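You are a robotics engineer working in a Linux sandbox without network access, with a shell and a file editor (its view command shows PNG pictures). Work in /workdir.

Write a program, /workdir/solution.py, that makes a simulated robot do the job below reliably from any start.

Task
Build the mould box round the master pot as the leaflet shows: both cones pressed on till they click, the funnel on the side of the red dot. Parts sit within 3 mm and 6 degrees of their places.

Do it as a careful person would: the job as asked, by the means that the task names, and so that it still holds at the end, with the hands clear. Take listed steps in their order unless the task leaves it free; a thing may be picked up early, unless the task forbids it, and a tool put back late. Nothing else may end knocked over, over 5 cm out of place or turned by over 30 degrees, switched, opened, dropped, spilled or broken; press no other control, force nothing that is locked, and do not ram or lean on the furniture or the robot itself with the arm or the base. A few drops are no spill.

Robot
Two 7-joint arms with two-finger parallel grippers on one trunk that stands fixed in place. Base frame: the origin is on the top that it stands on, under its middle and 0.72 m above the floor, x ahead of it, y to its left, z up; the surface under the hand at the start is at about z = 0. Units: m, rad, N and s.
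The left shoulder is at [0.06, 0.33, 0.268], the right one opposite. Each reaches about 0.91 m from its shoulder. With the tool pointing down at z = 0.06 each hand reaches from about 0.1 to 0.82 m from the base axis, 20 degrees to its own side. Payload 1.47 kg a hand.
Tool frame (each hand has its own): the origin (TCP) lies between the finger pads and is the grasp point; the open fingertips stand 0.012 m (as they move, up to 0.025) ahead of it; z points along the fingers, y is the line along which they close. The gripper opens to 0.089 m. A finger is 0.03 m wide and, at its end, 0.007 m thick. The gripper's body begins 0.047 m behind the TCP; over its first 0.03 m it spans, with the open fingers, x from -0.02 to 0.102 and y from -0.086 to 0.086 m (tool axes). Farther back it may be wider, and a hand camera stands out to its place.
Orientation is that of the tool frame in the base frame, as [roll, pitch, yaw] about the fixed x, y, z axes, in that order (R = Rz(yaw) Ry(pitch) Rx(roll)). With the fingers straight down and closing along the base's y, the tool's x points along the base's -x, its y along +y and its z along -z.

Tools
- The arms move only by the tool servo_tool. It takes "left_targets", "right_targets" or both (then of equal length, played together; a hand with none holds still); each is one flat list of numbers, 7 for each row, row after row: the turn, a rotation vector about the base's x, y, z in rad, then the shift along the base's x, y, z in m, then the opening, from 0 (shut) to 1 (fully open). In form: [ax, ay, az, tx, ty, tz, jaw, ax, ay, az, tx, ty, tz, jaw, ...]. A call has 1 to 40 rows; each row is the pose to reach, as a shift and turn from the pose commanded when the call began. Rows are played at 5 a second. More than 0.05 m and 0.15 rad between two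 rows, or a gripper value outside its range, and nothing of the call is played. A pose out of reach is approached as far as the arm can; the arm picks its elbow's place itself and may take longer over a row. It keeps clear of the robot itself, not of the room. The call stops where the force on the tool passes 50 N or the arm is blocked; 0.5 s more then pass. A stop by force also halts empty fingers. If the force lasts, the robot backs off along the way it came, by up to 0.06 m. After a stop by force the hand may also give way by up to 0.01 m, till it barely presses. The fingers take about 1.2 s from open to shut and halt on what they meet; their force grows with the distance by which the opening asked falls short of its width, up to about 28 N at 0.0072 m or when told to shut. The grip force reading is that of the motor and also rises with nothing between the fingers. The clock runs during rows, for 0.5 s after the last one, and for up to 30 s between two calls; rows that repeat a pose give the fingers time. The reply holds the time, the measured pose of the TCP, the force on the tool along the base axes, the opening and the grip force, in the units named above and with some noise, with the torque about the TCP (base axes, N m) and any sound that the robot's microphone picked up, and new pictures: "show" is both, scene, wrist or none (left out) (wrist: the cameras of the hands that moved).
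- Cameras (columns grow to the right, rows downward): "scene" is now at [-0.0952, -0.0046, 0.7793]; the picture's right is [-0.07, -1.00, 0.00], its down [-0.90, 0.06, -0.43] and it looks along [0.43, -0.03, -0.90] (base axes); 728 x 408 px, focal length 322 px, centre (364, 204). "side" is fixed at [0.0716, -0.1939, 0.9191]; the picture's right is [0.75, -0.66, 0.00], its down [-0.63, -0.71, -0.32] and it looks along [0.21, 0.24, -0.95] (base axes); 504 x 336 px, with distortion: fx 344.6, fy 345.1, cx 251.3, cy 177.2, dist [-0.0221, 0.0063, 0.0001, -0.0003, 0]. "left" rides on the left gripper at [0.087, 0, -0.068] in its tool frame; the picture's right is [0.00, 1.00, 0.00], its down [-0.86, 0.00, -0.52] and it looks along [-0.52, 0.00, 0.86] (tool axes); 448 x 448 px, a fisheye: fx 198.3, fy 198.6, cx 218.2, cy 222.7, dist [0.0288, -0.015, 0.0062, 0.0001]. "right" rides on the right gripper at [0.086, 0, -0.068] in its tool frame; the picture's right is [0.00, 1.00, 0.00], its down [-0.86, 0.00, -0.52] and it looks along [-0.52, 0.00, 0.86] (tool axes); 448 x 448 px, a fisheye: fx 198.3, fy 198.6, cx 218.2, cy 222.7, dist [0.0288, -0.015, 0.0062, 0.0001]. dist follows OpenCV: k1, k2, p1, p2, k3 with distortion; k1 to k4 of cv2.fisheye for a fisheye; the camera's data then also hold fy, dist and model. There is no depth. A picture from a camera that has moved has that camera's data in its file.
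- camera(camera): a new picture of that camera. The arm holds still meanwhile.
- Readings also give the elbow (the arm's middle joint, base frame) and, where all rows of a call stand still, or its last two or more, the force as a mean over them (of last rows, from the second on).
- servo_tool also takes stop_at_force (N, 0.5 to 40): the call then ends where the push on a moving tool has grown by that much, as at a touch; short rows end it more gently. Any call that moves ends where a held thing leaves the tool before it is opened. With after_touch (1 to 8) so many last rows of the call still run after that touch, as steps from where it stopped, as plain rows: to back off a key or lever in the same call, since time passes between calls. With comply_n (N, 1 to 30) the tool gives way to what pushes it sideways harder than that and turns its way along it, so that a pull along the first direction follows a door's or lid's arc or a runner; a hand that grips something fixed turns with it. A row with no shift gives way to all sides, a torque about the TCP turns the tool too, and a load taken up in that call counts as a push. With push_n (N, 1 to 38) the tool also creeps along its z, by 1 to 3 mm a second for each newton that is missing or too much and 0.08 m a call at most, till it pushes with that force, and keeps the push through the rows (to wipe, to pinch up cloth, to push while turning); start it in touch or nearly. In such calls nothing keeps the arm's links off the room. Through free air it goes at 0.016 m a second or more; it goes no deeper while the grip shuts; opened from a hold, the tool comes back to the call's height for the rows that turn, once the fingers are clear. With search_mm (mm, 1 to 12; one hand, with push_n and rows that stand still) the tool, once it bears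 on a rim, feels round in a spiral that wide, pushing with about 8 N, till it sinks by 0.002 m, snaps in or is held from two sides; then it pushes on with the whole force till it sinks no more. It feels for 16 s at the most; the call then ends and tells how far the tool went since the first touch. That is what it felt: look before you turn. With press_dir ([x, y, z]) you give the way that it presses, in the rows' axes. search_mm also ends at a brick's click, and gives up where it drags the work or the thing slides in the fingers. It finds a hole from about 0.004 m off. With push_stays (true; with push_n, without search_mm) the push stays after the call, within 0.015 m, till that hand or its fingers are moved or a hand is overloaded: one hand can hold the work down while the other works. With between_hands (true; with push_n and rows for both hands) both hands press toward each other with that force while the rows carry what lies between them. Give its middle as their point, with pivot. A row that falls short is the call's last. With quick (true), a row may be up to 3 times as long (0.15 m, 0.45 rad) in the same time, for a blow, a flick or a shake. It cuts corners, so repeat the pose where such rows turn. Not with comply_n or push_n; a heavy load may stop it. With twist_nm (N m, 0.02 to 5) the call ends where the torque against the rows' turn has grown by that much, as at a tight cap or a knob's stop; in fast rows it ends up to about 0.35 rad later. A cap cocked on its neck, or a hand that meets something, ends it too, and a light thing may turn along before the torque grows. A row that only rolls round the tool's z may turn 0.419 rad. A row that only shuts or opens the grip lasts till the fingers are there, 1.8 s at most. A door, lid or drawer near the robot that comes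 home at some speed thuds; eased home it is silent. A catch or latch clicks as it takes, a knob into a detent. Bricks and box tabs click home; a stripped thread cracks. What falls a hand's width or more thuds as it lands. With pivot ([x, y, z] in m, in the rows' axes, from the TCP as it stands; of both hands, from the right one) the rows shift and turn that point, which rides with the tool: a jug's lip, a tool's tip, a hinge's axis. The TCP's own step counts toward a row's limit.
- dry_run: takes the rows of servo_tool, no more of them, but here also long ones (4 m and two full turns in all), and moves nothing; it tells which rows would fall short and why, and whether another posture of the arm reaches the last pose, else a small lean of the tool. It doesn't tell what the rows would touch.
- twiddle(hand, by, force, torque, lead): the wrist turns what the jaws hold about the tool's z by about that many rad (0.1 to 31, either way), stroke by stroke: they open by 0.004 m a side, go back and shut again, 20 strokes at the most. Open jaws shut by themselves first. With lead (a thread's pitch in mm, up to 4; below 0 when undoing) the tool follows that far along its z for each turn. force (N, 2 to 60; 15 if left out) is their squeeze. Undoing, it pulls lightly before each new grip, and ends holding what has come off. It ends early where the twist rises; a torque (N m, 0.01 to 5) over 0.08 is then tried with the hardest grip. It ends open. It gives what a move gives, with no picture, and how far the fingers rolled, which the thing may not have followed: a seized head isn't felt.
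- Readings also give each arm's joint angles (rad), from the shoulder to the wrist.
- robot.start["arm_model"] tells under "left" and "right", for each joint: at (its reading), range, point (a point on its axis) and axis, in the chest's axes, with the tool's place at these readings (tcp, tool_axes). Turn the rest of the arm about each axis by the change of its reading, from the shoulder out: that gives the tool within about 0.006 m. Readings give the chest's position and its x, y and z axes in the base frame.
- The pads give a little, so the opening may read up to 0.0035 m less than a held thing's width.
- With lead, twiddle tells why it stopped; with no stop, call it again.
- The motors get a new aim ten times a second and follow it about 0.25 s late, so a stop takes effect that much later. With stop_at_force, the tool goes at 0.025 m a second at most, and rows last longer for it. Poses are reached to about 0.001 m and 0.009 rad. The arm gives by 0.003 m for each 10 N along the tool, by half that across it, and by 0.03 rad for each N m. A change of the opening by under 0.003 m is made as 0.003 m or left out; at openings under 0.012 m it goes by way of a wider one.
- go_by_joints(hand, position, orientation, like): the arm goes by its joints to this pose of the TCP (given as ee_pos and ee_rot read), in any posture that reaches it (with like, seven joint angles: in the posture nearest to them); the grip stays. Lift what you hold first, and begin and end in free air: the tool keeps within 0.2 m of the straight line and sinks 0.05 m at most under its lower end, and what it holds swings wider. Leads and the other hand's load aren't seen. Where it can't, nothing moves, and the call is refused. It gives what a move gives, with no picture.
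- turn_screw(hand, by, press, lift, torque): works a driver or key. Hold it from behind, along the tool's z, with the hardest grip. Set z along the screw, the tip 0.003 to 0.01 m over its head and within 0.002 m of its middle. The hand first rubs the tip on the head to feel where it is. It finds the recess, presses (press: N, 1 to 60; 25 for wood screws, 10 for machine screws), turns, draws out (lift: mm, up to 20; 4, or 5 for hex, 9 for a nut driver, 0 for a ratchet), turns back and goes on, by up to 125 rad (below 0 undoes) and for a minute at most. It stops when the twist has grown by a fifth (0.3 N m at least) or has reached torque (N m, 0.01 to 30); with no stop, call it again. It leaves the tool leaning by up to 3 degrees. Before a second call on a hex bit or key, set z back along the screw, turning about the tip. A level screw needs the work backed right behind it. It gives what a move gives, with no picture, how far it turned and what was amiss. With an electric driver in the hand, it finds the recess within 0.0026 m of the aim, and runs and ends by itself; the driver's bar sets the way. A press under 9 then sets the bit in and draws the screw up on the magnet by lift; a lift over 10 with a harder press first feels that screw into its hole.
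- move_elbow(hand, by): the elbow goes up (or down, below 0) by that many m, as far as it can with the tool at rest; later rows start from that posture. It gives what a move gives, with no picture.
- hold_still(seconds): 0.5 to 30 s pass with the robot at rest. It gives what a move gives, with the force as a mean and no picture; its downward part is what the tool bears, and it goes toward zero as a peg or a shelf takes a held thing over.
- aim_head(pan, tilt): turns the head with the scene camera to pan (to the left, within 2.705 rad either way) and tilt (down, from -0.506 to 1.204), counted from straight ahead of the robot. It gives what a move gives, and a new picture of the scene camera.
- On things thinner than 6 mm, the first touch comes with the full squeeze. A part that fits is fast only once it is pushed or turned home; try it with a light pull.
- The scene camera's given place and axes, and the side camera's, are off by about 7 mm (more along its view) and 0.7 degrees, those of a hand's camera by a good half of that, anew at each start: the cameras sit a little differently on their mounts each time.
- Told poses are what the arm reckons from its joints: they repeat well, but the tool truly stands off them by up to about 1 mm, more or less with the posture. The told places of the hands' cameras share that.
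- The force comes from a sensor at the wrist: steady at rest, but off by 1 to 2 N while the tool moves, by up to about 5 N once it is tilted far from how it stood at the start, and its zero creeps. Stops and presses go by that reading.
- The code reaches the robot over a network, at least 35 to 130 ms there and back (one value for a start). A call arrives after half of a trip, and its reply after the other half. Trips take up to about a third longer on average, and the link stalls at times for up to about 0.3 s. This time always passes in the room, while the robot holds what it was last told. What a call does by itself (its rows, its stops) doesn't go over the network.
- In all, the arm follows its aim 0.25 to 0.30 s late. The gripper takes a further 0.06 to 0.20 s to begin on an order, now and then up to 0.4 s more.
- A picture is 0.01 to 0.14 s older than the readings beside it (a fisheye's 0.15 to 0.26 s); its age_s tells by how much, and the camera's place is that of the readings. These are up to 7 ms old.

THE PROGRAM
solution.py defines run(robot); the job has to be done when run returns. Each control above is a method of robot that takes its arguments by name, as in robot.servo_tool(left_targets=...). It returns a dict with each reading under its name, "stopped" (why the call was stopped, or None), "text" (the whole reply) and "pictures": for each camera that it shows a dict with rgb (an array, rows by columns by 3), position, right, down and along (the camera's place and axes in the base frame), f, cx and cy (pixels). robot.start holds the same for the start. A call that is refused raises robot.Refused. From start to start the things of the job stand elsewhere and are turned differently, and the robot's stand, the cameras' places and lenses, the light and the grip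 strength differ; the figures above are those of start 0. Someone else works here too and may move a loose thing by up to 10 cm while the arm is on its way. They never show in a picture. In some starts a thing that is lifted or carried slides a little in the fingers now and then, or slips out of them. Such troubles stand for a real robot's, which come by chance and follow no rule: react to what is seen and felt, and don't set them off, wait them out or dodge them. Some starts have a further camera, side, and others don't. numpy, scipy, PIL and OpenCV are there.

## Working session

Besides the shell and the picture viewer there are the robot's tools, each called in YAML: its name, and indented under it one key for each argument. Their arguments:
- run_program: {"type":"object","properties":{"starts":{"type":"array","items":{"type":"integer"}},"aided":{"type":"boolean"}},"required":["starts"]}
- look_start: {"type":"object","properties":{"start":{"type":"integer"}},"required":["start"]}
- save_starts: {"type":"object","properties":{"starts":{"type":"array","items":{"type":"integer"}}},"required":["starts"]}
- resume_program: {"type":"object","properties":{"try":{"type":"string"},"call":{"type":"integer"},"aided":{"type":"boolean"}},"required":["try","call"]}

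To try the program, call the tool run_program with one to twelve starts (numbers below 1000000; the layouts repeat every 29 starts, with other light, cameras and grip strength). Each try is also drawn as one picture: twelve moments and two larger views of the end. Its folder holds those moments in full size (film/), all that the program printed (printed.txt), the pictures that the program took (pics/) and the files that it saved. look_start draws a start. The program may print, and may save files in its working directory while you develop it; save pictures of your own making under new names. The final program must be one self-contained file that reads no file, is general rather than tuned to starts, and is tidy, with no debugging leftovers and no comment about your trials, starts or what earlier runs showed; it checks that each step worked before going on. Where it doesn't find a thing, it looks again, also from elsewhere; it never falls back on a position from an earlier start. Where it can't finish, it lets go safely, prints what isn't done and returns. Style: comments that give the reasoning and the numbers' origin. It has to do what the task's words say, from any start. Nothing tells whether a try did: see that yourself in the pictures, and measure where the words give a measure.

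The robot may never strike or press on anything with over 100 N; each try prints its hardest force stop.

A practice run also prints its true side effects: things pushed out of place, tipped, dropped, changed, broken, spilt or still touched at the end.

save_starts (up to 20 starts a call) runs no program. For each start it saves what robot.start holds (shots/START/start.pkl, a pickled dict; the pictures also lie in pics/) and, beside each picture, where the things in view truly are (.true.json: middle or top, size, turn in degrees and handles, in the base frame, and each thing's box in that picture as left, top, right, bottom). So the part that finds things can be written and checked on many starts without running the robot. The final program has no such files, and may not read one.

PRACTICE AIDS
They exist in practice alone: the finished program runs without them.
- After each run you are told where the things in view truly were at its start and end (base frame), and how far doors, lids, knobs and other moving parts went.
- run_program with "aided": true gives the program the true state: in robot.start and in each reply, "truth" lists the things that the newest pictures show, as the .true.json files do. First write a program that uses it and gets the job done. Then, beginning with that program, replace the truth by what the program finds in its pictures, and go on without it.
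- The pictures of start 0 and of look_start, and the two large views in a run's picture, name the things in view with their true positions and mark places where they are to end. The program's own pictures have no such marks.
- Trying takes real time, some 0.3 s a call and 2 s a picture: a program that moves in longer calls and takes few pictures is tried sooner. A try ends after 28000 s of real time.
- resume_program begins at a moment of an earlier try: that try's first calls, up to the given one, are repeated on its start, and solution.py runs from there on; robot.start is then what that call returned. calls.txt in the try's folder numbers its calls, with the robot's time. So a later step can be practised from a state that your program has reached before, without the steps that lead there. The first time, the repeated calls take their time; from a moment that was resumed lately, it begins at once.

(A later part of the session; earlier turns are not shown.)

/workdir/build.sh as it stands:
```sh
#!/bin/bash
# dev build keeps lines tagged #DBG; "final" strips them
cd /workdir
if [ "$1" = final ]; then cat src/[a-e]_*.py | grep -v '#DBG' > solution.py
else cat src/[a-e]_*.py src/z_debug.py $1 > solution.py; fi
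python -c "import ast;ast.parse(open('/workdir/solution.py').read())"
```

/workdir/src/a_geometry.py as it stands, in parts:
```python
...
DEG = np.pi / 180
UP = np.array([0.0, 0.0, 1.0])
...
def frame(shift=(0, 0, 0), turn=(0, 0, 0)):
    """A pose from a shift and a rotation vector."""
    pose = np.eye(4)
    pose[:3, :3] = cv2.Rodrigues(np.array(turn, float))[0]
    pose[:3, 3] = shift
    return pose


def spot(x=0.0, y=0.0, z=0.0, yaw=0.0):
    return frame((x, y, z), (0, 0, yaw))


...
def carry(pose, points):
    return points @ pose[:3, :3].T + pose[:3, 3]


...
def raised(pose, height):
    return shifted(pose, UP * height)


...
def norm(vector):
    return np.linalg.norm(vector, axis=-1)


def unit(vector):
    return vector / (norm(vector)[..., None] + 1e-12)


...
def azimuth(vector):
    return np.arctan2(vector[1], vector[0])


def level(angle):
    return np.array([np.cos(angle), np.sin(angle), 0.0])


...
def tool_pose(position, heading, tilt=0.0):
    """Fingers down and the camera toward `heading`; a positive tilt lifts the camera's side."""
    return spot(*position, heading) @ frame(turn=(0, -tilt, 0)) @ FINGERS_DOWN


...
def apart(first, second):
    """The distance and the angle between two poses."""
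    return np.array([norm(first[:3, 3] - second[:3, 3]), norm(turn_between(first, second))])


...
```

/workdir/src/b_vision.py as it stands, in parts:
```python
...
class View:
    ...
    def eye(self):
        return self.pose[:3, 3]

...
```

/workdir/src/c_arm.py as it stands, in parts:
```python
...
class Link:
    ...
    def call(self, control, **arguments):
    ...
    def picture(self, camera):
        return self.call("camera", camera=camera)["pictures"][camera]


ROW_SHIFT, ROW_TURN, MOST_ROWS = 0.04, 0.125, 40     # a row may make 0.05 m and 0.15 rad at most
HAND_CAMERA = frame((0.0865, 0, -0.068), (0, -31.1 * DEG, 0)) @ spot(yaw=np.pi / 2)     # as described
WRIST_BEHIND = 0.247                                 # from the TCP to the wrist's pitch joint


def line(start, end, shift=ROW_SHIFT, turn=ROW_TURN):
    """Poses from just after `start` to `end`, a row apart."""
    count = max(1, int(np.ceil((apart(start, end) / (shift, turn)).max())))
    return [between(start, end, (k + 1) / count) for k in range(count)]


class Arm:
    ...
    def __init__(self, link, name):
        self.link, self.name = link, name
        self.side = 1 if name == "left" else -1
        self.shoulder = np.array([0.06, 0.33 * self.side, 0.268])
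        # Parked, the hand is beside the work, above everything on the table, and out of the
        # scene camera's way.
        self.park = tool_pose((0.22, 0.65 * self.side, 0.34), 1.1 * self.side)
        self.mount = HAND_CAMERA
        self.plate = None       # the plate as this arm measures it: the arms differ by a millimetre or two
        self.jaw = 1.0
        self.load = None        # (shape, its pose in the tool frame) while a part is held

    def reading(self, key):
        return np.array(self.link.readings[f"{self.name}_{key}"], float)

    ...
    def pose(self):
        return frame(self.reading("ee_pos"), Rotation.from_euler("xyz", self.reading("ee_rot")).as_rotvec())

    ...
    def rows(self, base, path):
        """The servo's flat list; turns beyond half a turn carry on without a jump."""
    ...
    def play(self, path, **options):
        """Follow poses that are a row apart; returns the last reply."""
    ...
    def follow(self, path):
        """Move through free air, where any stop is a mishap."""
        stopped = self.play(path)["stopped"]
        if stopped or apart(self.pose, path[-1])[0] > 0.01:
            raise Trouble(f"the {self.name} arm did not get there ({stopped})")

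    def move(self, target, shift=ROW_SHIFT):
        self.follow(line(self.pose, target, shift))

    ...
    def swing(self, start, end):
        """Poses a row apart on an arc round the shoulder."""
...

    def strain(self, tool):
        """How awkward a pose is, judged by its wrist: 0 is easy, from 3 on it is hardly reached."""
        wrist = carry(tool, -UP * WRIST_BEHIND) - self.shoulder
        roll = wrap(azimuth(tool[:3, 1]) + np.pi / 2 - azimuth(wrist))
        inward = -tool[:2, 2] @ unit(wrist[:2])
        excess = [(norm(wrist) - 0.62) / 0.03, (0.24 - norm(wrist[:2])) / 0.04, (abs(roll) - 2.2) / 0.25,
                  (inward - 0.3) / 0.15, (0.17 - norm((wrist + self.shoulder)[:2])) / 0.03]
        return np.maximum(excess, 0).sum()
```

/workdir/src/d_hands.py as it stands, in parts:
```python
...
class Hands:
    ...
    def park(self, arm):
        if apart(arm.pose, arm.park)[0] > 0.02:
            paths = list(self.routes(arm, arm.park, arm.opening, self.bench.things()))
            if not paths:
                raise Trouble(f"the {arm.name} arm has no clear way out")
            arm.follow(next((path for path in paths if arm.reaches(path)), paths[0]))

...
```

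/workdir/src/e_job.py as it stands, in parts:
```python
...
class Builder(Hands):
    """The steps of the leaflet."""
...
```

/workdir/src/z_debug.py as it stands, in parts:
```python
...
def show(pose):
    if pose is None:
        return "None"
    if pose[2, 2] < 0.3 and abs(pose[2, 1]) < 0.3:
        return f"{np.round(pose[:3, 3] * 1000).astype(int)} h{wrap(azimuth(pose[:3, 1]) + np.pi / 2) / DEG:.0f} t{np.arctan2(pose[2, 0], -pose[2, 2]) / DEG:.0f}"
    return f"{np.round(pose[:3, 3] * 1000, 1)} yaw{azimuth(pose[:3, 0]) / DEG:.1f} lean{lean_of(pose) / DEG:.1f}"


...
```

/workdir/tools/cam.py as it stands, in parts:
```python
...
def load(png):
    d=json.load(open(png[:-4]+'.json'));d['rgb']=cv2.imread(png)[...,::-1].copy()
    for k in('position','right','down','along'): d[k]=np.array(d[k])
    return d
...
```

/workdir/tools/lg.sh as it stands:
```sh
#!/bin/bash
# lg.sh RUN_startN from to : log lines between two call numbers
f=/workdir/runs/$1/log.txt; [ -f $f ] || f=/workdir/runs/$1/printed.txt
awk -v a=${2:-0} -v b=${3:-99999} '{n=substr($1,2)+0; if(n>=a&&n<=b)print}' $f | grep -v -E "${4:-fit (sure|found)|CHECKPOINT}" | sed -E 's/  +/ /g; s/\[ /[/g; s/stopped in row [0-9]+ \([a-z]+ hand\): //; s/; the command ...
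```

View /workdir/start0/pics/000_scene.png

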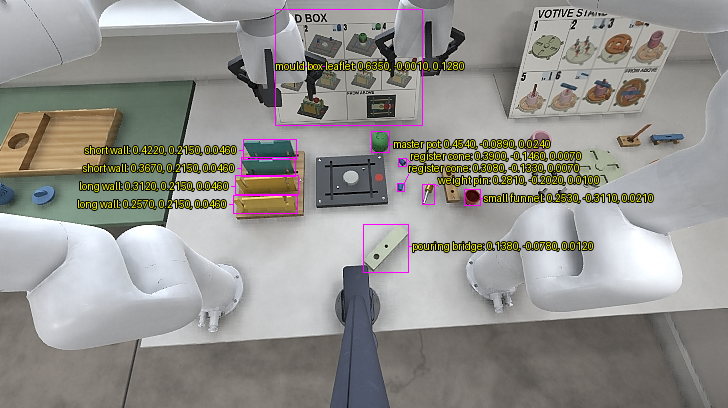

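```bash
cd /workdir && tools/lg.sh 016_start7 0 9999 | head -150
```

```text
[8 15s] scene [278. 108. 0.] yaw-90.0 lean0.0 [278.9 311.4 0. ] yaw-91.0 lean0.0 [478. 96. 0.] yaw0.0 lean0.0
[20 32s] calibrated left [286.9 100.1 0. ] yaw-89.5 lean0.0 [-4.1 -3.1 8.8 -1. 2.3 5.5 -6.4 -3.3 -3. ] 0.88
[20 32s] fit cal: x [-4.1 -3.1 8.8 -1. 2.3 5.5 -6.4 -3.3 -3. ] swell -0.0 merit 0.88 n 756
[36 60s] calibrated right [286.2 100.2 0. ] yaw-90.4 lean0.0 [-0.2 0.2 -7.8 1. 0.5 -9.8 -1.7 -0.7 0.1] 0.91
[36 60s] fit cal: x [-0.2 0.2 -7.8 1. 0.5 -9.8 -1.7 -0.7 0.1] swell -0.0 merit 0.91 n 756
[36 60s] rack [288.3 314.5 0. ] yaw-89.5 lean0.0 0.42
[36 60s] fit rack: x [-11. 1.1 26.4] swell -0.2 merit 0.42 n 678
[36 60s] map BRIDGE[357 -124] l0 y148 g1 e[2 -1 0] | PIN[440 209] l90 y-74 g1 e[1 -1 0] | POT[159 108] l0 y-3 g1 e[-1 2 0] | FUNNEL[349 -20] l65 y-86 g1 e[-1 -1 1] | CONE
[36 60s] ===== a cone
[38 60s] plan right cost 3.9 pick [405 92 27] h-85 t-5 open 31 place [297 89 56] h135 t66 asked 2
[41 70s] map POT[157 109] l0 y-9 g1 e[-3 3 0] | FUNNEL[348 -19] l65 y-86 g1 e[-2 0 1] | CONE[410 54] l95 y-162 g2 e[-1 1 0] ; all: BCCFHPP
[48 79s] gripped 0.0 of 15; off [-0.3 -0. 0.8] F [-0.2 -0.2 0.2]
[49 81s] TROUBLE the fingers did not close on it
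[52 83s] map POT[158 109] l0 y7 g1 e[-2 3 0] | FUNNEL[349 -19] l65 y-86 g1 e[-1 0 1] | CONE[390 183] l95 y95 g0 ; all: BCCFHPP
[54 83s] plan right cost 5.5 pick [399 50 27] h-162 t-5 open 31 place [297 89 56] h135 t66 asked 2
[58 95s] map CONE[391 184] l95 y80 g0 | PIN[442 211] l90 y-78 g1 e[3 1 0] ; all: BCCFHPP
[65 104s] gripped 15.6 of 15; off [0.3 0.3 0.5] F [-0.1 0.3 -0.1]
[70 110s] fit held: x [0.3 -0.1 -0. -0. -10.8 0.1] swell -0.2 merit 0.62 n 37
[70 110s] fit plate: x [0.6 -0. 0.5 -0.7 -1.9 3.9] swell -0.1 merit 0.93 n 128
[71 114s] put down True [0.2 0.5 0.4]
[76 118s] map POT[158 106] l0 y0 g1 e[-2 0 0] | CONE[295 96] l0 y-1 g2 e[-1 1 -1] | CONE[390 181] l95 y88 g0 ; all: BCCFHPP
[78 118s] plan right cost 1.6 pick [295 96 57] h135 t0 open 31 place [313 64 47] h135 t-0 asked 2
[81 124s] map POT[160 107] l0 y1 g1 e[0 1 0] | CONE[391 180] l95 y58 g0 | HOLDER[258 -168] l0 y180 g1 ; all: BCCFHPP
[88 133s] gripped 15.2 of 15; off [0.3 -0.1 0. ] F [-0.5 0. 0.3]
[93 136s] fit held: x [-0.7 0.3 -0. 1.4 10.5 -0. ] swell 0.4 merit 0.57 n 37
[93 136s] fit plate: x [-0.1 0.6 -0.1 -0.5 -0.9 0.4] swell -0.0 merit 0.86 n 226
[96 138s] fit held: x [0.4 -0.2 -0. -0.8 -2.3 0. ] swell 0.4 merit 0.48 n 37
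[96 138s] fit plate: x [0.1 0.5 0.1 0. -0.7 0.8] swell -0.1 merit 0.84 n 221
[100 142s] DEPTH CONE 3 N [0.8 -0.5 -0. ] F [0.1 -0.3 0.6]
[101 144s] press 15 None [-0.4 -0.8 1.4]
[102 146s] reply: touch{'heard': 'snap'}
[102 146s] press 20 snap [0.6 -1. -1.4]
[107 150s] fit seated: x [0.4 0.1 0.4 2.8 0.6 0. ] swell 0.1 merit 0.93 n 34
[107 150s] ===== a cone
[111 154s] map FUNNEL[348 -20] l65 y-86 g1 e[-2 -1 1] | CONE[390 181] l95 y-89 g2 e[-1 1 0] | PIN[440 210] l90 y-73 g1 e[1 0 0] ; all: BCFHPP
[113 154s] plan right cost 5.8 pick [391 168 27] h-89 t-5 open 31 place [297 89 56] h135 t66 asked 2
[117 164s] map CONE[390 180] l95 y-89 g2 e[-1 0 0] ; all: BCFHPP
[124 173s] gripped 15.6 of 15; off [-0.4 0.7 0.7] F [-0.2 -0.1 -0.3]
[129 184s] fit held: x [-0.7 0.1 -0. 0. -3.6 0.1] swell 0.2 merit 0.63 n 37
[129 184s] fit plate: x [0.3 0.1 0.1 -2.5 -0.6 2.7] swell -0.2 merit 0.94 n 131
[130 188s] put down False [-0.3 0.1 -1.8]
[135 192s] map CONE[282 94] l0 y-0 g2 e[0 0 -1] ; all: BCFHPP
[137 192s] plan right cost 1.7 pick [282 94 57] h60 t0 open 31 place [259 136 47] h135 t-0 asked 2
[140 198s] map POT[159 107] l0 y4 g1 e[-1 1 0] | FUNNEL[349 -20] l65 y-86 g1 e[-1 -1 1] ; all: BCFHPP
[147 207s] gripped 15.2 of 15; off [-0.4 -0.4 -0.7] F [0.1 -0.2 -0.2]
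[152 213s] fit held: x [0. 0.1 0. -0. -16.4 0. ] swell -0.0 merit 0.46 n 36
[152 213s] fit plate: x [0.5 -0.2 -0.1 -1.5 -0.8 0.7] swell -0.1 merit 0.92 n 171
[155 214s] fit held: x [-0.2 -0.2 -0. -0.1 -8.5 0. ] swell 0.4 merit 0.50 n 36
[155 214s] fit plate: x [0.6 0. -0.2 -0.7 -0.2 0.7] swell -0.1 merit 0.93 n 158
[159 218s] DEPTH CONE 3 N [0.1 -0.3 2.9] F [0. -0.2 -0.3]
[160 220s] press 15 None [-2.7 -5.5 11.4]
[161 221s] reply: None {'heard': 'snap'}
[161 221s] press 20 snap [-5.7 -10.8 22.3]
[166 226s] fit seated: x [-0.2 -0.6 0.2 -3.5 -3.8 0. ] swell 0.1 merit 0.94 n 35
[166 226s] ===== the pot
[170 229s] map POT[160 106] l0 y-0 g2 e[0 0 0] | FUNNEL[333 -17] l0 y135 g0 | HOLDER[258 -170] l0 y-1 g1 ; all: BFFHPP
[172 229s] plan right cost 0.7 pick [160 106 37] h165 t0 open 67 place [286 100 53] h165 t-0 asked 2
[175 234s] map FUNNEL[329 -18] l0 y141 g0 ; all: BFFHPP
[182 243s] gripped 51.1 of 51; off [-0.3 0.1 -0.9] F [0.2 -0.2 0.3]
[187 248s] fit held: x [-0.7 0.1 0.1 0.5 49.8 0. ] swell -0.0 merit 0.64 n 110
[187 248s] fit plate: x [0.1 0.3 -0.3 -0.9 -0.5 -0.2] swell -0.1 merit 0.90 n 177
[190 249s] fit held: x [-0.2 -0. 0.1 4. 12.2 -0.2] swell -0.1 merit 0.69 n 111
[190 249s] fit plate: x [0.1 0.1 -0.2 0.5 -1.8 0.5] swell -0.3 merit 0.85 n 176
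[194 254s] DEPTH POT 3 N [0. -0.4 0.1] F [-0.3 -0.7 1.5]
[199 258s] fit seated: x [-0.7 0.3 -0.3 -9.7 -1.3 -0. ] swell 0.1 merit 0.83 n 98
[199 258s] ===== a long wall
[204 268s] plan left cost 3.3 pick [261 314 86] h-90 t0 open 22 place [330 100 86] h-90 t0 asked 2
[207 276s] map ; all: BFFHP
[214 285s] gripped 5.9 of 6; off [0. -0.4 -0.4] F [-0.3 -0.2 0.4]
[219 290s] fit held: x [-0.2 -0. -0.2 -1.3 0.8 -4.7] swell -0.2 merit 0.73 n 132
[219 290s] fit plate: x [0.2 -0.2 -0.1 0.6 0.9 0.7] swell 0.2 merit 0.88 n 180
[222 292s] fit held: x [-0. 0. -0.1 -0.1 -0.7 -0.4] swell -0.2 merit 0.74 n 132
[222 292s] fit plate: x [0.7 -0.3 0.2 0.8 -0.6 0.5] swell 0.1 merit 0.84 n 175
[226 295s] DEPTH LONG_WALL 3 N [0.6 -0.4 10.5] F [-0.6 0.5 0.1]
[227 296s] DEPTH LONG_WALL 8 N [0.9 -0.2 10.2] F [-0.8 0.6 0.6]
[232 301s] DEPTH LONG_WALL 3 N [0.5 -0.1 10.1] F [-0.8 0.7 0.3]
[233 303s] DEPTH LONG_WALL 8 N [1.1 -0.1 -0.1] F [-1.2 0.2 0.8]
[238 307s] fit seated: x [0.4 -0.3 -0.7 -1.4 -3.6 -2.1] swell -0.0 merit 0.83 n 147
[238 307s] ===== a long wall
[240 307s] plan left cost 4.2 pick [206 314 86] h-90 t0 open 22 place [243 100 86] h-89 t0 asked 2
[243 311s] map ; all: BFFHP
[250 322s] gripped 5.9 of 6; off [1.5 0.1 0.8] F [-2.8 -1.1 0.6]
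[255 326s] fit held: x [0.1 -0. -0.1 -3.3 2.2 -8.3] swell -0.1 merit 0.71 n 140
[255 326s] fit plate: x [-0.2 -0.1 0.5 -3. 1.4 -2. ] swell -0.3 merit 0.73 n 221
[258 328s] fit held: x [-0. 0.1 0. -2.3 0.2 -0.8] swell -0.1 merit 0.73 n 139
[258 328s] fit plate: x [0.2 -0.2 0.3 -5.4 -0.2 -1.6] swell -0.3 merit 0.72 n 213
[262 332s] DEPTH LONG_WALL 3 N [0.1 -0.7 10.7] F [-0.6 0.9 0.5]
[263 333s] DEPTH LONG_WALL 8 N [0.2 -0.3 10.3] F [-0.7 0.9 0.4]
[268 337s] DEPTH LONG_WALL 3 N [0.3 0.2 9.6] F [-0.6 -0.2 -0.8]
[269 339s] DEPTH LONG_WALL 8 N [0.6 0.5 -0.6] F [-1.1 0.1 0.4]
[274 343s] fit seated: x [0.1 0.6 -0.6 -1.4 -2.1 -0.7] swell 0.0 merit 0.84 n 146
[274 343s] ===== a short wall
[276 343s] plan left cost 1.8 pick [316 315 82] h-90 t0 open 22 place [287 47 82] h1 t0 asked 2
[279 347s] map PIN[441 211] l90 y-73 g1 e[2 1 0] ; all: BFFHP
[283 353s] gripped 5.9 of 6; off [-0.1 -0.2 -0.2] F [-0.6 -0.2 0. ]
[288 360s] fit held: x [0.3 0.1 5.4 1.4 3.8 -13.3] swell -0.4 merit 0.81 n 108
[288 360s] fit plate: x [0.1 -0.8 0.6 -4.8 3.5 -0.8] swell -0.3 merit 0.72 n 284
[291 361s] fit held: x [-0. 0.1 0.1 -0.6 -0.4 -0.7] swell -0.4 merit 0.82 n 108
[291 361s] fit plate: x [-0. -1.1 0.7 -4.3 4.5 1.2] swell -0.3 merit 0.73 n 282
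[295 371s] DEPTH SHORT_WALL 3 N [0.3 -0.2 0.8] F [-0.6 0.3 0.5]
[300 375s] fit seated: x [-0.2 -0.4 0.9 0.6 9.7 -0.2] swell -0.1 merit 0.87 n 101
[300 375s] ===== a short wall
[302 375s] plan left cost 1.9 pick [371 315 82] h-90 t0 open 22 place [286 153 82] h1 t0 asked 2
[305 380s] map PIN[440 211] l90 y-73 g1 e[1 1 0] ; all: BFFHP
[312 389s] gripped 5.9 of 6; off [0.2 -0.3 0.1] F [-0.6 0. -0.1]
[317 395s] fit held: x [0.9 0.1 4.4 -6. -2.1 -5.6] swell -0.5 merit 0.83 n 108
[317 395s] fit plate: x [0.4 0.8 0.4 -1. 3.6 1.3] swell -0.3 merit 0.70 n 260
[320 397s] fit held: x [-0.1 0.1 0.2 -0.7 -0.2 -0.8] swell -0.4 merit 0.82 n 108
[320 397s] fit plate: x [0.3 1.1 0.2 0.4 3. 1.1] swell -0.3 merit 0.72 n 259
[324 405s] DEPTH SHORT_WALL 3 N [0.1 0.3 10.6] F [-0.5 0. -0.4]
[325 407s] DEPTH SHORT_WALL 8 N [0.2 0.2 1. ] F [-0.8 0.2 0.5]
[330 411s] fit seated: x [-0.2 -0.4 -2. 2.7 15.7 -3.3] swell 0.0 merit 0.89 n 97
[330 411s] ===== the bridge
[334 415s] map BRIDGE[355 -122] l0 y148 g2 e[0 1 0] | FUNNEL[349 -19] l65 y-85 g1 e[-1 0 1] | HOLDER[263 -170] l0 y1 g1 ; all: BFHP
[336 415s] plan left cost 1.8 pick [355 -122 32] h-32 t0 open 50 place [287 100 104] h91 t-0 asked 2
[339 419s] map ; all: BFHP
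[346 428s] gripped 33.9 of 34; off [-0.8 0.7 -0.7] F [-0.6 -0.2 0.1]
[351 435s] fit held: x [-0.1 0.2 -0.2 -0.8 -2.8 -2.7] swell -0.2 merit 0.79 n 146
[351 435s] fit plate: x [0.3 0.1 0.1 -2.3 2.3 -0.6] swell -0.4 merit 0.62 n 195
[354 437s] fit held: x [-0.1 -0. 0. -0.9 -2.9 0.1] swell -0.1 merit 0.76 n 146
[354 437s] fit plate: x [-0.1 0.3 0. 0.4 2.3 1.1] swell -0.4 merit 0.60 n 201
[358 441s] DEPTH BRIDGE 3 N [0.4 -0.4 0.5] F [-0.8 -0.2 0.3]
[363 445s] fit seated: x [0.6 -0.4 -0.2 3.4 0.8 5.4] swell 0.1 merit 0.90 n 146
[363 445s] ===== the weight pin
[367 449s] map PIN[438 209] l90 y-69 g2 e[-1 -1 0] ; all: FHP
[369 449s] plan left cost 5.6 pick [448 182 28] h-70 t-7 open 36 place [291 117 123] h-104 t83 asked 2
[372 457s] map PIN[438 209] l90 y-70 g2 e[-1 -1 0] ; all: FHP
[376 464s] gripped 19.5 of 20; off [-0.2 0.4 0.1] F [-0.8 -0.3 0.3]
[381 470s] fit held: x [-0.9 0.9 0.1 0.1 -31.3 0.9] swell -0.6 merit 0.55 n 29
[381 470s] fit plate: x [0.3 0.1 -0.8 0.1 -1.3 -5.5] swell -0.2 merit 0.77 n 69
[384 472s] fit held: x [-0.6 -0.1 0.1 0.1 -30.8 0.7] swell -0.6 merit 0.52 n 31
[384 472s] fit plate: x [0.2 -0.1 -0.1 -2.1 -1. -5.8] swell -0.2 merit 0.79 n 71
[388 476s] DEPTH PIN 3 N [-0.5 -1.1 30.8] F [-0.1 -0.2 0.8]
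[389 477s] DEPTH PIN 8 N [-0.5 -0.8 30.7] F [0. -0.3 0.8]
[394 483s] DEPTH PIN 3 N [1. -0.5 -0.9] F [-1.1 -0.8 0.5]
[399 488s] fit seated: x [0.3 -2.1 -1.8 -0.9 -3. 0. ] swell -0.6 merit 0.89 n 42
[399 488s] ===== the funnel
[403 493s] map FUNNEL[350 -20] l65 y-85 g2 e[0 -1 1] ; all: FH
[405 493s] plan left cost 1.3 pick [352 -36 35] h-85 t-10 open 56 place [287 76 128] h-89 t55 asked 2
[408 498s] map ; all: FH
[415 507s] gripped 38.2 of 40; off [0.2 -0.2 -0.6] F [-0.7 -0.2 0.1]
[420 514s] fit held: x [0.3 0.2 0. 0.1 -8.1 0.2] swell -0.1 merit 0.94 n 42
[420 514s] fit plate: x [0.1 -0.8 -0.2 -7.9 1.3 -5.5] swell -0.0 merit 0.57 n 78
[423 515s] fit held: x [-0. -0. 0. 0.1 -0.9 0.1] swell -0.1 merit 0.95 n 42
[423 515s] fit plate: x [0.1 -0.4 -0.3 -6.6 0.1 -7.3] swell -0.1 merit 0.63 n 81
[427 520s] DEPTH FUNNEL 3 N [-0.4 -0.2 0. ] F [-0.7 -0.5 0.7]
[432 524s] fit seated: x [-0.5 -0. 0.1 7.2 -0. -0. ] swell 0.0 merit 0.92 n 48
```

```bash
cd /workdir && for s in 1 2 3 4 5 6 8; do echo "--- $s"; W=130 tools/lg.sh 016_start$s 0 9999 | grep -E "gripped|left the tool|TROUBLE|=====|heard" | head -32; done; grep -h "thud" runs/016*/printed.txt | head
```

```text
--- 1
[36 61s] ===== a cone
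[60 88s] gripped 15.7 of 15; off [-0.8 -0.4 0.2] F [-0.3 0. 0.1]
[71 101s] reply: the held thing left the tool{}
[89 123s] gripped 15.7 of 15; off [0.2 0.6 0. ] F [-0.2 0.3 0.4]
[102 138s] TROUBLE no way to take it was found
[117 157s] gripped 15.7 of 15; off [0.3 0.5 0.5] F [-0.1 0.2 0.2]
[140 186s] gripped 15.1 of 15; off [0.5 0.3 0. ] F [0. 0.3 0.2]
[154 201s] reply: touch{'heard': 'snap'}
[159 205s] ===== a cone
[171 221s] gripped 15.1 of 15; off [-0.8 -0.6 0.6] F [-0.1 0.1 0.3]
[194 250s] gripped 15.1 of 15; off [-0.4 0.9 -0.4] F [-0.3 0. 0.3]
[206 264s] reply: None {'heard': 'snap'}
[211 268s] ===== the pot
[227 288s] gripped 50.8 of 51; off [0.4 0.6 0.2] F [-0.3 0.2 0.2]
[244 305s] ===== a long wall
[259 330s] gripped 5.9 of 6; off [-0.1 0.3 -0.4] F [-0.5 0.1 0.2]
[276 346s] ===== a long wall
[288 360s] gripped 5.9 of 6; off [-0.3 -0.1 -0.3] F [0. -0.2 0. ]
[306 377s] ===== a short wall
[318 391s] gripped 5.9 of 6; off [-0.8 -0.1 -0.5] F [0.1 -0.2 0.2]
[336 414s] ===== a short wall
[348 429s] gripped 5.9 of 6; off [0.2 0.3 0. ] F [-0.2 -0.1 0.1]
[366 452s] ===== the bridge
[402 490s] TROUBLE it keeps turning up elsewhere
[441 529s] TROUBLE it keeps turning up elsewhere
[480 567s] TROUBLE it keeps turning up elsewhere
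--- 2
[37 67s] ===== a cone
[53 88s] gripped 15.1 of 15; off [-0.1 -0.6 -0.1] F [0.3 0.4 0.7]
[76 122s] gripped 15.1 of 15; off [0.1 -0.7 -0.7] F [0.3 0.5 0.5]
[89 134s] reply: touch{'heard': 'snap'}
[94 138s] ===== a cone
[110 160s] gripped 15.7 of 15; off [-0.1 0.1 -0.2] F [0.1 0.6 0.3]
[133 191s] gripped 15.7 of 15; off [-0.4 -0.2 -0.9] F [0.4 0.8 0.3]
[147 204s] reply: None {'heard': 'snap'}
[149 207s] TROUBLE the right arm did not get there (None)
[168 227s] gripped 15.1 of 15; off [0.1 0.3 0. ] F [0.9 1.3 0.3]
[169 228s] reply: None {'heard': 'pop'}
[181 238s] reply: touch{'heard': 'snap'}
[186 243s] ===== the pot
[206 267s] gripped 51.3 of 51; off [-0.3 0.3 0.7] F [0.4 0.5 0.4]
[223 282s] ===== a long wall
[235 297s] gripped 5.9 of 6; off [-0. -0. -0.5] F [0.2 0.5 0.1]
[252 313s] ===== a long wall
[272 328s] gripped 5.9 of 6; off [0. -0.3 -0.1] F [0. 0.3 0.2]
[290 344s] ===== a short wall
[304 370s] gripped 5.9 of 6; off [0.4 0.1 -0.9] F [-0.1 -0.1 0.2]
[322 393s] ===== a short wall
[334 408s] gripped 5.9 of 6; off [-0.2 0.7 0. ] F [-0.2 0.1 -0.2]
[351 430s] ===== the bridge
[355 434s] TROUBLE it is no longer where it was
[375 459s] gripped 34.0 of 34; off [0.5 -0. 0. ] F [-0.2 0.3 -0.2]
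[396 482s] gripped 34.0 of 34; off [-0.6 0.3 -0.3] F [-0.4 0. 0.5]
[399 483s] TROUBLE no clear pose is in reach
--- 3
[36 60s] ===== a cone
[55 94s] gripped 15.6 of 15; off [-0.1 -0.7 -0.6] F [0.2 -0.3 0.1]
[79 127s] gripped 15.2 of 15; off [0.6 -0.4 0. ] F [0. -0.3 0.5]
[93 142s] reply: None {'heard': 'snap'}
[98 146s] ===== a cone
[120 191s] gripped 15.2 of 15; off [-0.1 -0.8 0. ] F [0.1 -0.8 0. ]
[161 228s] gripped 15.2 of 15; off [0.1 0.2 -0.2] F [0. -0.3 -0.2]
[174 239s] reply: touch{'heard': 'snap'}
[179 243s] ===== the pot
[199 261s] gripped 51.7 of 51; off [0.1 -0.6 0. ] F [0.4 -0.9 0.7]
[216 276s] ===== a long wall
[231 294s] gripped 5.9 of 6; off [-0.4 -0.3 -0.2] F [-0.3 -0.3 0.5]
[248 309s] ===== a long wall
[260 322s] gripped 5.9 of 6; off [-0.2 0.7 -0. ] F [0.1 -0.1 0.1]
[279 344s] ===== a short wall
[294 361s] gripped 5.9 of 6; off [-0.1 0.1 -0.1] F [0.1 -0.5 0.6]
[312 383s] ===== a short wall
[324 397s] gripped 5.9 of 6; off [-0.2 0.1 0.4] F [0.1 -0.1 0.2]
[341 419s] ===== the bridge
[361 436s] gripped 34.1 of 34; off [0.4 0.1 -0.1] F [0. 0. 0.4]
[364 436s] TROUBLE no clear pose is in reach
--- 4
[37 67s] ===== a cone
[53 88s] gripped 15.6 of 15; off [-0.1 -0.5 0.3] F [-0.3 -0.1 0. ]
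[76 121s] gripped 15.2 of 15; off [0.1 -0.1 0.2] F [-0.2 0.2 0. ]
[90 136s] reply: None {'heard': 'snap'}
[92 140s] TROUBLE the right arm did not get there (None)
[111 160s] gripped 15.2 of 15; off [-0.4 -0.3 -0.4] F [-0.2 0.2 -0.3]
[112 161s] reply: None {'heard': 'pop'}
[124 172s] reply: touch{'heard': 'snap'}
[129 177s] ===== a cone
[139 192s] gripped 15.6 of 15; off [-0.2 -0.6 0.4] F [0.2 0. 0.1]
[162 223s] gripped 15.2 of 15; off [-0.9 0.4 -0.1] F [-0.1 -0.1 -0.1]
[172 234s] reply: None {'heard': 'snap'}
[260 319s] TROUBLE it would not go in
[285 343s] gripped 15.2 of 15; off [0. -0.3 0.5] F [-0.9 -1.3 0.4]
[286 344s] reply: the held thing left the tool{}
[286 344s] TROUBLE the right arm did not get there (the held thing left the tool
[351 398s] TROUBLE it keeps turning up elsewhere
--- 5
[37 69s] ===== a cone
[37 69s] TROUBLE no way to take it was found
[40 74s] TROUBLE no way to take it was found
[43 78s] TROUBLE no way to take it was found
--- 6
[36 60s] ===== a cone
[43 74s] TROUBLE the fingers touched something on the way down
[58 88s] gripped 15.3 of 15; off [-0.6 -0.2 0. ] F [0.2 -0.2 0.1]
[83 116s] gripped 15.3 of 15; off [-0.3 -0.4 -0.4] F [0.3 0.1 0. ]
[106 144s] gripped 15.3 of 15; off [-0.4 0.4 0.6] F [0.3 -0.1 0.1]
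[121 160s] reply: None {'heard': 'snap'}
[126 164s] ===== a cone
[142 180s] gripped 15.5 of 15; off [-0.2 0.4 0.7] F [0.2 0. 0. ]
[165 209s] gripped 15.3 of 15; off [0.2 -0.3 0. ] F [0.2 -0.2 0.1]
[179 222s] reply: None {'heard': 'snap'}
[184 227s] ===== the pot
[200 244s] gripped 50.8 of 51; off [-0.1 0.1 -0.8] F [0.5 0.1 0. ]
[217 259s] ===== a long wall
[232 286s] gripped 6.0 of 6; off [-0.4 0.5 0.5] F [0.1 -0.4 -0.4]
[261 313s] ===== a long wall
[273 326s] gripped 6.0 of 6; off [-0.1 -0.8 -0.3] F [0.2 -0.4 -1.1]
[291 342s] ===== a short wall
[303 354s] gripped 6.0 of 6; off [-0.3 -0.5 0.4] F [-0.1 -0.9 -0.6]
[320 376s] ===== a short wall
[332 390s] gripped 6.0 of 6; off [0.1 -0.6 -0.9] F [-0.1 -1. -0.8]
[349 411s] ===== the bridge
[365 430s] gripped 35.6 of 34; off [-0.2 0.2 -0.6] F [0.2 -1. -0.3]
[392 448s] TROUBLE the left arm did not get there (None)
--- 8
[37 64s] ===== a cone
[57 88s] gripped 15.5 of 15; off [0.1 0.1 -0.9] F [0. 0.4 0.1]
[80 116s] gripped 15.2 of 15; off [0.1 0.2 -0.5] F [0. 0.4 0.3]
[94 129s] reply: None {'heard': 'snap'}
[99 133s] ===== a cone
[115 151s] gripped 15.5 of 15; off [0.1 0.4 0.7] F [-0.1 0.3 0.4]
[138 180s] gripped 15.5 of 15; off [-0.1 0.6 -1. ] F [-0.1 0.2 0.1]
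[152 194s] reply: touch{'heard': 'snap'}
[157 199s] ===== the pot
[173 215s] gripped 50.8 of 51; off [0.6 -0. 0.3] F [-0.1 0.5 0.2]
[190 230s] ===== a long wall
[205 257s] gripped 6.0 of 6; off [0.2 0.1 -0.2] F [-0.5 0. 0.5]
[228 278s] ===== a long wall
[240 291s] gripped 6.0 of 6; off [1.7 -0.6 1.4] F [-3. -0.2 0.6]
[241 292s] reply: the held thing left the tool{}
[241 292s] TROUBLE the left arm did not get there (the held thing left the tool
```

```bash
cd /workdir && python - <<'E'
import pickle
d=pickle.load(open('shots/0/start.pkl','rb'))
print(d.keys())
import pprint
pprint.pprint(d['arm_model'],width=160,compact=True)
E
head -5 runs/016_start7/calls.txt
```

```text
dict_keys(['stopped', 'text', 'time_s', 'left_ee_pos', 'left_ee_rot', 'left_force', 'left_ft_torque', 'left_opening', 'left_grip_force', 'left_joint angles', 'left_elbow', 'right_ee_pos', 'right_ee_rot', 'right_force', 'right_ft_torque', 'right_opening', 'right_grip_force', 'right_joint angles', 'right_elbow', 'chest position', 'chest axes', 'head pan, tilt', 'pictures', 'arm_model'])
{'left': {'at': [1.05226, -0.36896, -0.38362, 2.16019, -0.14102, 1.32854, -2.41536],
          'axis': [[0.0, 0.0, -1.0], [0.8686, 0.4956, 0.0], [0.1787, -0.3132, -0.9327], [0.6324, 0.7628, -0.135], [-0.7259, 0.6444, 0.2406],
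                   [0.6641, 0.7476, 0.0015], [-0.0005, -0.0016, 1.0]],
          'point': [[0.06, 0.33, 0.0], [0.06, 0.33, 0.0], [0.0076, 0.4218, 0.2733], [0.0472, 0.3921, 0.2909], [0.3168, 0.1672, 0.283], [0.3168, 0.1672, 0.283],
                    [0.3737, 0.1169, 0.1859]],
          'range': [[-3.05433, 3.05433], [-2.02458, 2.05949], [-3.05433, 3.05433], [-0.05236, 3.15905], [-3.05433, 3.05433], [-1.65806, 3.10669],
                    [-3.05433, 3.05433]],
          'slides': [False, False, False, False, False, False, False],
          'tcp': [0.3737, 0.1171, 0.0361],
          'tool_axes': [[-1.0, 0.0002, -0.0005], [0.0002, 1.0, 0.0016], [0.0005, 0.0016, -1.0]]},
 'right': {'at': [1.45264, -0.32446, -0.87703, 2.05268, -0.25796, 1.31074, -2.47174],
           'axis': [[0.0, 0.0, 1.0], [-0.993, 0.118, 0.0], [-0.0376, -0.3165, 0.9479], [-0.549, 0.7991, 0.245], [0.7573, 0.5997, -0.2587],
                    [-0.6211, 0.7837, -0.0014], [-0.0004, -0.0021, -1.0]],
           'point': [[0.06, -0.33, 0.0], [0.06, -0.33, 0.0], [0.049, -0.4227, 0.2778], [0.0928, -0.3959, 0.2885], [0.3796, -0.1939, 0.2723],
                     [0.3796, -0.1939, 0.2723], [0.4391, -0.1469, 0.1751]],
           'range': [[-3.05433, 3.05433], [-2.02458, 2.05949], [-3.05433, 3.05433], [-0.05236, 3.15905], [-3.05433, 3.05433], [-1.65806, 3.10669],
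                     [-3.05433, 3.05433]],
           'slides': [False, False, False, False, False, False, False],
           'tcp': [0.4391, -0.1472, 0.0253],
           'tool_axes': [[-1.0, -0.0003, 0.0004], [-0.0003, 1.0, -0.0021], [-0.0004, -0.0021, -1.0]]}}
1 0.8 s servo_tool
2 0.8 s dry_run
3 5.6 s servo_tool
4 6.4 s servo_tool
5 6.5 s dry_run
```

```bash
cd /workdir && for s in 1 2 3 4 6 8; do echo "--- $s"; tools/lg.sh 016_start$s 0 9999 | grep -E "fit held|=====|gripped|DEPTH" | sed -E 's/^\[[0-9]+ [0-9]+s\] //; s/fit held: x //; s/ swell.*merit/ m/; s/ n [0-9]+//; s/gripped.*/G/; s/DEPTH [A-Z_]+ ([0-9]+) N \[\S+ \S+ (\S+)\].*/D\1:\2/; s/===== (a|the) /\n/' | tr '\n' ' ' | sed -E 's/(cone|pot|long wall|short wall|bridge)/\n\1/g; s/\[(\S+ \S+ \S+) \S+ (\S+) [^]]*\]/[\1|\2]/g' | cut -c1-230; echo; done
```

```text
--- 1
 
cone G [1.1 -0.4 0.|-3.9] m 0.57 G G [-0.2 0.3 0.|14.6] m 0.49 G [-0.8 0.1 -0.|10.1] m 0.62 [0.5 -0.2 -0.|-0.9] m 0.52 D3:2.4  
cone G [0.2 0.2 0.|-9.5] m 0.68 G [0.1 0.3 0.|-27.7] m 0.55 [0.1 -0.3 0.|-3.1] m 0.67 D3:3.3  
pot G [-0.8 -0.1 -0.|34.2] m 0.56 [-0.1 -0.1 -0.|16.3] m 0.56 D3:0.6  
long wall G [0.2 0.4 0.1|-5.2] m 0.69 [0.4 -0. -0.3|5.5] m 0.70 DEPTH LONG_WALL 3 N [0.1 -0.3 0.|F]  
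long wall G [0.3 0.4 -0.3|-2.3] m 0.66 [-0.5 0. 0.3|-5.2] m 0.72 D3:10.9 D8:-0.2  
short wall G [0.6 0.3 -1.2|-8.4] m 0.81 [-0.2 0. 0.1|-1.6] m 0.78 D3:10.1 D8:1.8  
short wall G [0.7 0.3 -1.|-3.8] m 0.79 [0.1 -0. 0.|-1.9] m 0.76 D3:9.8 D8:0.9  
bridge 

--- 2
 
cone G [-1. 0.2 -0.|27.6] m 0.73 G [0.4 0.1 -0.|5.9] m 0.76 [0.1 -0. -0.|-7.6] m 0.71 D3:1.1  
cone G [0.2 0.2 0.|-1.4] m 0.65 G [-0. -0. -0.|-16.6] m 0.74 [0.1 0. -0.|0.9] m 0.81 D3:2.7 G [-0.1 0. 0.|-20.4] m 0.65 [0.1 0.1 -0.|-3.8] m 0.62 DEPTH CONE 3 N [0.5 -0.1 1.|F]  
pot G [-0.3 -0. 0.1|27.5] m 0.64 [-0.3 -0. 0.2|33.1] m 0.60 DEPTH POT 3 N [-0.1 0.7 1.|F]  
long wall G [0.1 0.1 -0.2|2.8] m 0.65 [0.3 -0. -0.3|4.1] m 0.64 D3:0.5  
long wall G [1.4 0.1 -1.|18.6] m 0.61 [-0.2 -0.1 0.1|-1.9] m 0.62 D3:5.2 D8:1.4  
short wall G [0.1 -0.2 -1.3|-9.4] m 0.71 [0.3 0. -0.2|3.4] m 0.68 D3:10.9 D8:1.3  
short wall G [0.6 -0.3 -1.3|-3.6] m 0.74 [0.2 0. -0.2|2.9] m 0.73 D3:1.6  
bridge G G 

--- 3
 
cone G [0.2 0.4 -0.|-32.] m 0.74 G [0. 0.3 0.|-1.9] m 0.66 [0.1 -0.2 0.|15.4] m 0.62 D3:2.4  
cone G [0.1 0.3 -0.|-28.5] m 0.68 G [-0.4 0.4 -0.|19.] m 0.60 [-0. -0.2 -0.|28.4] m 0.52 D3:0.2  
pot G [-1. 0.2 -0.1|64.4] m 0.57 [-0.2 0. -0.1|25.8] m 0.60 D3:1.8  
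long wall G [-0.5 0.4 0.1|0.4] m 0.64 [0.4 0.1 -0.3|3.4] m 0.67 D3:0.1  
long wall G [-0.8 0.2 0.3|-0.4] m 0.61 [0.1 0.1 -0.2|0.1] m 0.64 D3:10.1 D8:0.2  
short wall G [0.1 0.4 -0.5|-3.4] m 0.71 [-0. 0.1 -0.1|-3.] m 0.71 DEPTH SHORT_WALL 3 N [-0.4 -0.1 10.|F] D8:0.8  
short wall G [0.7 0.4 -0.7|-2.2] m 0.74 [0.1 0.1 -0.1|-0.5] m 0.68 D3:1.1  
bridge G 

--- 4
 
cone G [1.2 0.7 0.|20.6] m 0.73 G [-0.5 0.5 -0.|1.8] m 0.65 [0.1 -0.1 -0.|6.5] m 0.62 DEPTH CONE 3 N [0. 0.1 4.|F] G [-0.3 0.5 -0.|12.3] m 0.58 [0. 0.2 -0.|20.1] m 0.60 D3:1.3  
cone G [0.5 0.5 0.|14.9] m 0.71 G [0.2 0.7 0.|-12.4] m 0.53 [0. 0. 0.|0.] m 0.00 D3:13.1 D8:13.1 D3:13.5 D8:13.4 D3:13.4 D8:13.5 D3:13.2 D8:13.2 D3:13.2 D8:13.3 D3:13.6 D8:13.7 D3:13.5 D8:13.5 D3:13.3 D8:13.3 D3:13.4 D8:13.4 D3:13

--- 6
 
cone G G [0.9 0.6 0.|-8.] m 0.66 G [-0.5 0.2 -0.|22.2] m 0.61 [-0.1 -0.1 -0.1|1.4] m 0.54 D3:4.4 D8:2.8  
cone G [0.5 0.7 0.|-24.4] m 0.56 G [0. 0.3 -0.|-9.6] m 0.50 [0.3 0.2 0.|-10.6] m 0.57 DEPTH CONE 3 N [-0. -0.6 3.|F]  
pot G [-0.8 0.4 -0.1|33.5] m 0.67 [-0.2 -0. -0.|18.5] m 0.68 D3:0.8  
long wall G [-0.1 0.1 -0.1|2.2] m 0.68 [-0.4 -0. 0.3|-3.] m 0.67 D3:10.2 D8:9.7 D3:9.7 D8:9.3 D3:0.7  
long wall G [-0. 0.1 -0.1|-1.5] m 0.64 [0.1 0.1 -0.1|0.9] m 0.67 D3:9.6 D8:-0.3  
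short wall G [0.8 0.3 -1.4|-8.7] m 0.72 [-0. -0.1 -0.|-0.4] m 0.74 DEPTH SHORT_WALL 3 N [0.4 -0.3 2.|F]  
short wall G [0.9 0.1 -1.7|-12.1] m 0.85 [0.4 0. -0.3|4.6] m 0.85 D3:1.8  
bridge G 

--- 8
 
cone G [-1.1 0.5 -0.|-4.1] m 0.54 G [0.1 0.2 -0.|5.3] m 0.59 [0.1 0.1 -0.|8.] m 0.62 D3:2.2  
cone G [-0.1 0.4 -0.|3.9] m 0.70 G [-0.3 0.3 -0.|-5.1] m 0.59 [0.2 -0.1 -0.|-16.1] m 0.58 DEPTH CONE 3 N [0.9 -0.5 -0.|F]  
pot G [-1.1 -0.1 -0.|49.8] m 0.72 [-0.1 0.1 0.|15.] m 0.68 D3:1.3  
long wall G [-0.3 -0.3 0.|1.2] m 0.51 [0.3 0.2 -0.3|3.2] m 0.50 D3:11.2 D8:10.6 DEPTH LONG_WALL 3 N [0.4 -0.1 -0.|F]  
long wall G 
```

```bash
cd /workdir && grep -h "reply:" runs/016_start*/printed.txt | sed -E 's/^\[[0-9]+ [0-9]+s\] +//' | cut -c1-420 | sed -E 's/[0-9]+(\.[0-9]+)?/N/g' | sort | uniq -c | sort -rn | head; grep -h "dry:" runs/016_start*/printed.txt | sed -E 's/^\[[0-9]+ [0-9]+s\] +//' | sed -E 's/[0-9]+(\.[0-9]+)?/N/g' | sort | uniq -c | sort -rn | head -8
```

```text
      9 reply: None {'heard': 'snap'}
      6 reply: stopped in row N (right hand): the force on the tool changed by as much as was asked; the commanded pose now lies on the row's line, as far along as the tool got {'heard': 'snap'}
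      2 reply: stopped in row N (right hand): the held thing left the tool; the commanded pose is now the measured one {}
      2 reply: None {'left hand out of reach, approached as far as the arm can': 'row N (row N: the arm would meet the other arm; short by N m and N rad)'}
      2 reply: None {'heard': 'pop'}
      1 reply: stopped in row N (left hand): the held thing left the tool; the commanded pose is now the measured one {}
      1 reply: stopped in row N (left hand): the force on the tool changed by as much as was asked; the commanded pose now lies on the row's line, as far along as the tool got {'heard': 'snap'}
      1 reply: None {'left hand out of reach, approached as far as the arm can': 'row N (row N: joint N, N at its end (N is at the shoulder); short by N m and N rad)'}
      7 dry: left hand would fall short: row N, N, N, N, N (row N: joint N, N at its end (N is at the shoulder); short by N m and N rad; another post
      6 dry: right hand would fall short: row N, N (row N: the arm would meet the other arm; short by N m and N rad; no clear posture reaches the last pos
      6 dry: left hand would fall short: row N, N, N (row N: the arm would meet the other arm; short by N m and N rad; another posture of the arm reaches the
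      3 dry: right hand would fall short: row N, N, N, N, N, N (row N: the arm would meet the other arm; short by N m and N rad; no clear posture reaches
      3 dry: left hand would fall short: row N, N, N, N, N, N (row N: joint N, N at its end (N is at the shoulder); short by N m and N rad; another 
      2 dry: right hand would fall short: row N, N, N, N, N, N (row N: the arm would meet the other arm; short by N m and N rad; no clear posture re
      2 dry: right hand would fall short: row N, N, N, N, N (row N: the arm would meet the other arm; short by N m and N rad; no clear posture reaches
      2 dry: right hand would fall short: row N, N, N, N, N (row N: the arm would meet the other arm; short by N m and N rad; no clear posture reache
```

```bash
cd /workdir && python - <<'E'
import re
p='src/c_arm.py'; s=open(p).read()
old=s[s.index("    def strain(self, tool):"):]
new='''    def posture(self, tool):
        """The arm with its elbow up: the wrist's place from the shoulder, and the last three joints."""
        fingers = tool[:3, 2]
        wrist = last_joint = carry(tool, -UP * WRIST_BEHIND) - self.shoulder
        for _ in range(3):
            reach, out = norm(wrist), level(azimuth(wrist))
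            cosine = (reach ** 2 + FOREARM ** 2 - UPPER_ARM ** 2) / (2 * reach * FOREARM)
            slope = np.arcsin(wrist[2] / reach) - np.arccos(np.clip(cosine, -1, 1)) - FOREARM_CRANK
            forearm = out * np.cos(slope) + UP * np.sin(slope)
            link = unit(forearm - (forearm @ fingers) * fingers)
            wrist = last_joint - WRIST_LINK * link
        hinge, elbow = unit(np.cross(forearm, fingers)), np.cross(UP, out)
        twist = np.arctan2(np.cross(elbow, hinge) @ forearm, elbow @ hinge)
        return wrist, twist, np.arccos(forearm @ fingers), np.arctan2(link @ tool[:3, 1], link @ tool[:3, 0])

    def strain(self, tool):
        """How awkward a pose is: 0 is easy, from 3 on it is hardly reached."""
        wrist, twist, bend, roll = self.posture(tool)
        reach = norm(wrist) if wrist[:2] @ (carry(tool, -UP * WRIST_BEHIND) - self.shoulder)[:2] > 0 else 0
        others = norm(carry(tool, -UP * np.array([[0], [0.12], [WRIST_BEHIND]]))[:, :2] - self.shoulder[:2] * (1, -1))
        excess = [(reach - 0.6) / 0.02, (0.19 - reach) / 0.02, (0.15 - norm(wrist[:2])) / 0.03,
                  (abs(twist) - 1.6) / 0.25, (0.6 - bend) / 0.2, (bend - 2.1) / 0.15, (abs(roll) - 2.2) / 0.25,
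                  (0.26 - others.min()) / 0.03, (0.17 - norm((wrist + self.shoulder)[:2])) / 0.03]
        return np.maximum(excess, 0).sum()
'''
s=s.replace(old,new)
s=s.replace('''WRIST_BEHIND = 0.247                                 # from the TCP to the wrist's pitch joint
''','''# From the arm model: shoulder to elbow to wrist, the angle of the forearm's axis to that line,
# and the way on from the wrist, first across the tool's z and then along it, to the TCP.
UPPER_ARM, FOREARM, FOREARM_CRANK, WRIST_LINK, WRIST_BEHIND = 0.298, 0.351, 12.7 * DEG, 0.076, 0.247
''')
s=s.replace("tool_pose((0.22, 0.65 * self.side, 0.34), 1.1 * self.side)","tool_pose((0.19, 0.68 * self.side, 0.34), 1.2 * self.side)")
open(p,'w').write(s)
E
cat > exp/e6.py <<'E'
@guarded
def run(robot):
    b = Builder(robot); L, R = b.arms
    def rep(arm, tag=""):
        w, t, be, r = arm.posture(arm.pose)
        print(tag, arm.name, show(arm.pose), "q", arm.reading("joint angles").round(2), "pred", round(norm(w),3), np.round([t, be, r], 2), "strain %.1f" % arm.strain(arm.pose))
    def dry(arm, path):
        stride = len(path) // MOST_ROWS + 1
        return b.link.call("dry_run", **arm.rows(arm.pose, path[::-stride][::-1]))["text"][:170]
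    for arm in b.arms:
        arm.follow(line(arm.pose, raised(arm.pose, 0.36 - arm.pose[2, 3]))); b.park(arm); rep(arm, "park")
    # wall frame: x along base x, normal 45 deg
    c = np.array([0.33, 0, 0.2])
    for flipA, flipB in ((0, 0), (0, 1)):
        wall = frame(c, (45 * DEG, 0, 0))     # wall z (top edge) points to -y, up; wall y points to +y, up
        def tool(p, z, y):
            T = np.eye(4); T[:3, 2] = z; T[:3, 1] = y; T[:3, 0] = np.cross(y, z); T[:3, 3] = p
            return wall @ T
        A = tool((-0.025, 0.011, 0), (0, -1, 0), (0, 0, 1))
        if A[0, 0] < 0: A = A @ spot(yaw=np.pi)
        B = tool((0.02, 0, 0.040), (0, 0, -1), (0, 1, 0))
        if (B[0, 0] < 0) != bool(flipB): B = B @ spot(yaw=np.pi)
        L.jaw, R.jaw = 0.95, 0.25
        if not flipB:
            L.follow(L.swing(L.pose, raised(A, 0.14))); L.move(A); rep(L, "A")
        pre = B @ spot(z=-0.12)
        R.follow(R.swing(R.pose, pre)); rep(R, "pre")
        print(dry(R, line(pre, B, 0.01)))
        r = R.play(line(pre, B, 0.01), stop_at_force=5); rep(R, "B"); print(r["stopped"], apart(R.pose, B))
        b.link.picture("scene"); b.link.picture("right"); b.link.picture("left")
        R.move(pre)
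    L.move(raised(L.pose, 0.14)); b.park(R); rep(R, "park")
    for heading, tilt in ((0, 0), (0, 83), (-140, 83), (30, 83), (60, 83)):
        T = tool_pose((0.29, 0.05, 0.25), heading * DEG, tilt * DEG)
        L.play(L.swing(L.pose, T)); rep(L, f"h{heading} t{tilt} {apart(L.pose,T).round(3)}")
    L.play(L.swing(L.pose, L.park)); rep(L, "park")
    p = L.park
    r = b.link.call("go_by_joints", hand="left", position=list(p[:3, 3]), orientation=list(Rotation.from_matrix(p[:3, :3]).as_euler("xyz")), like=[-1.2, 0, 0, 1.6, 0, 1.5, 0])
    rep(L, "reset"); print(r["text"][:200])
E
./build.sh exp/e6.py
```

```text
(no output)
```

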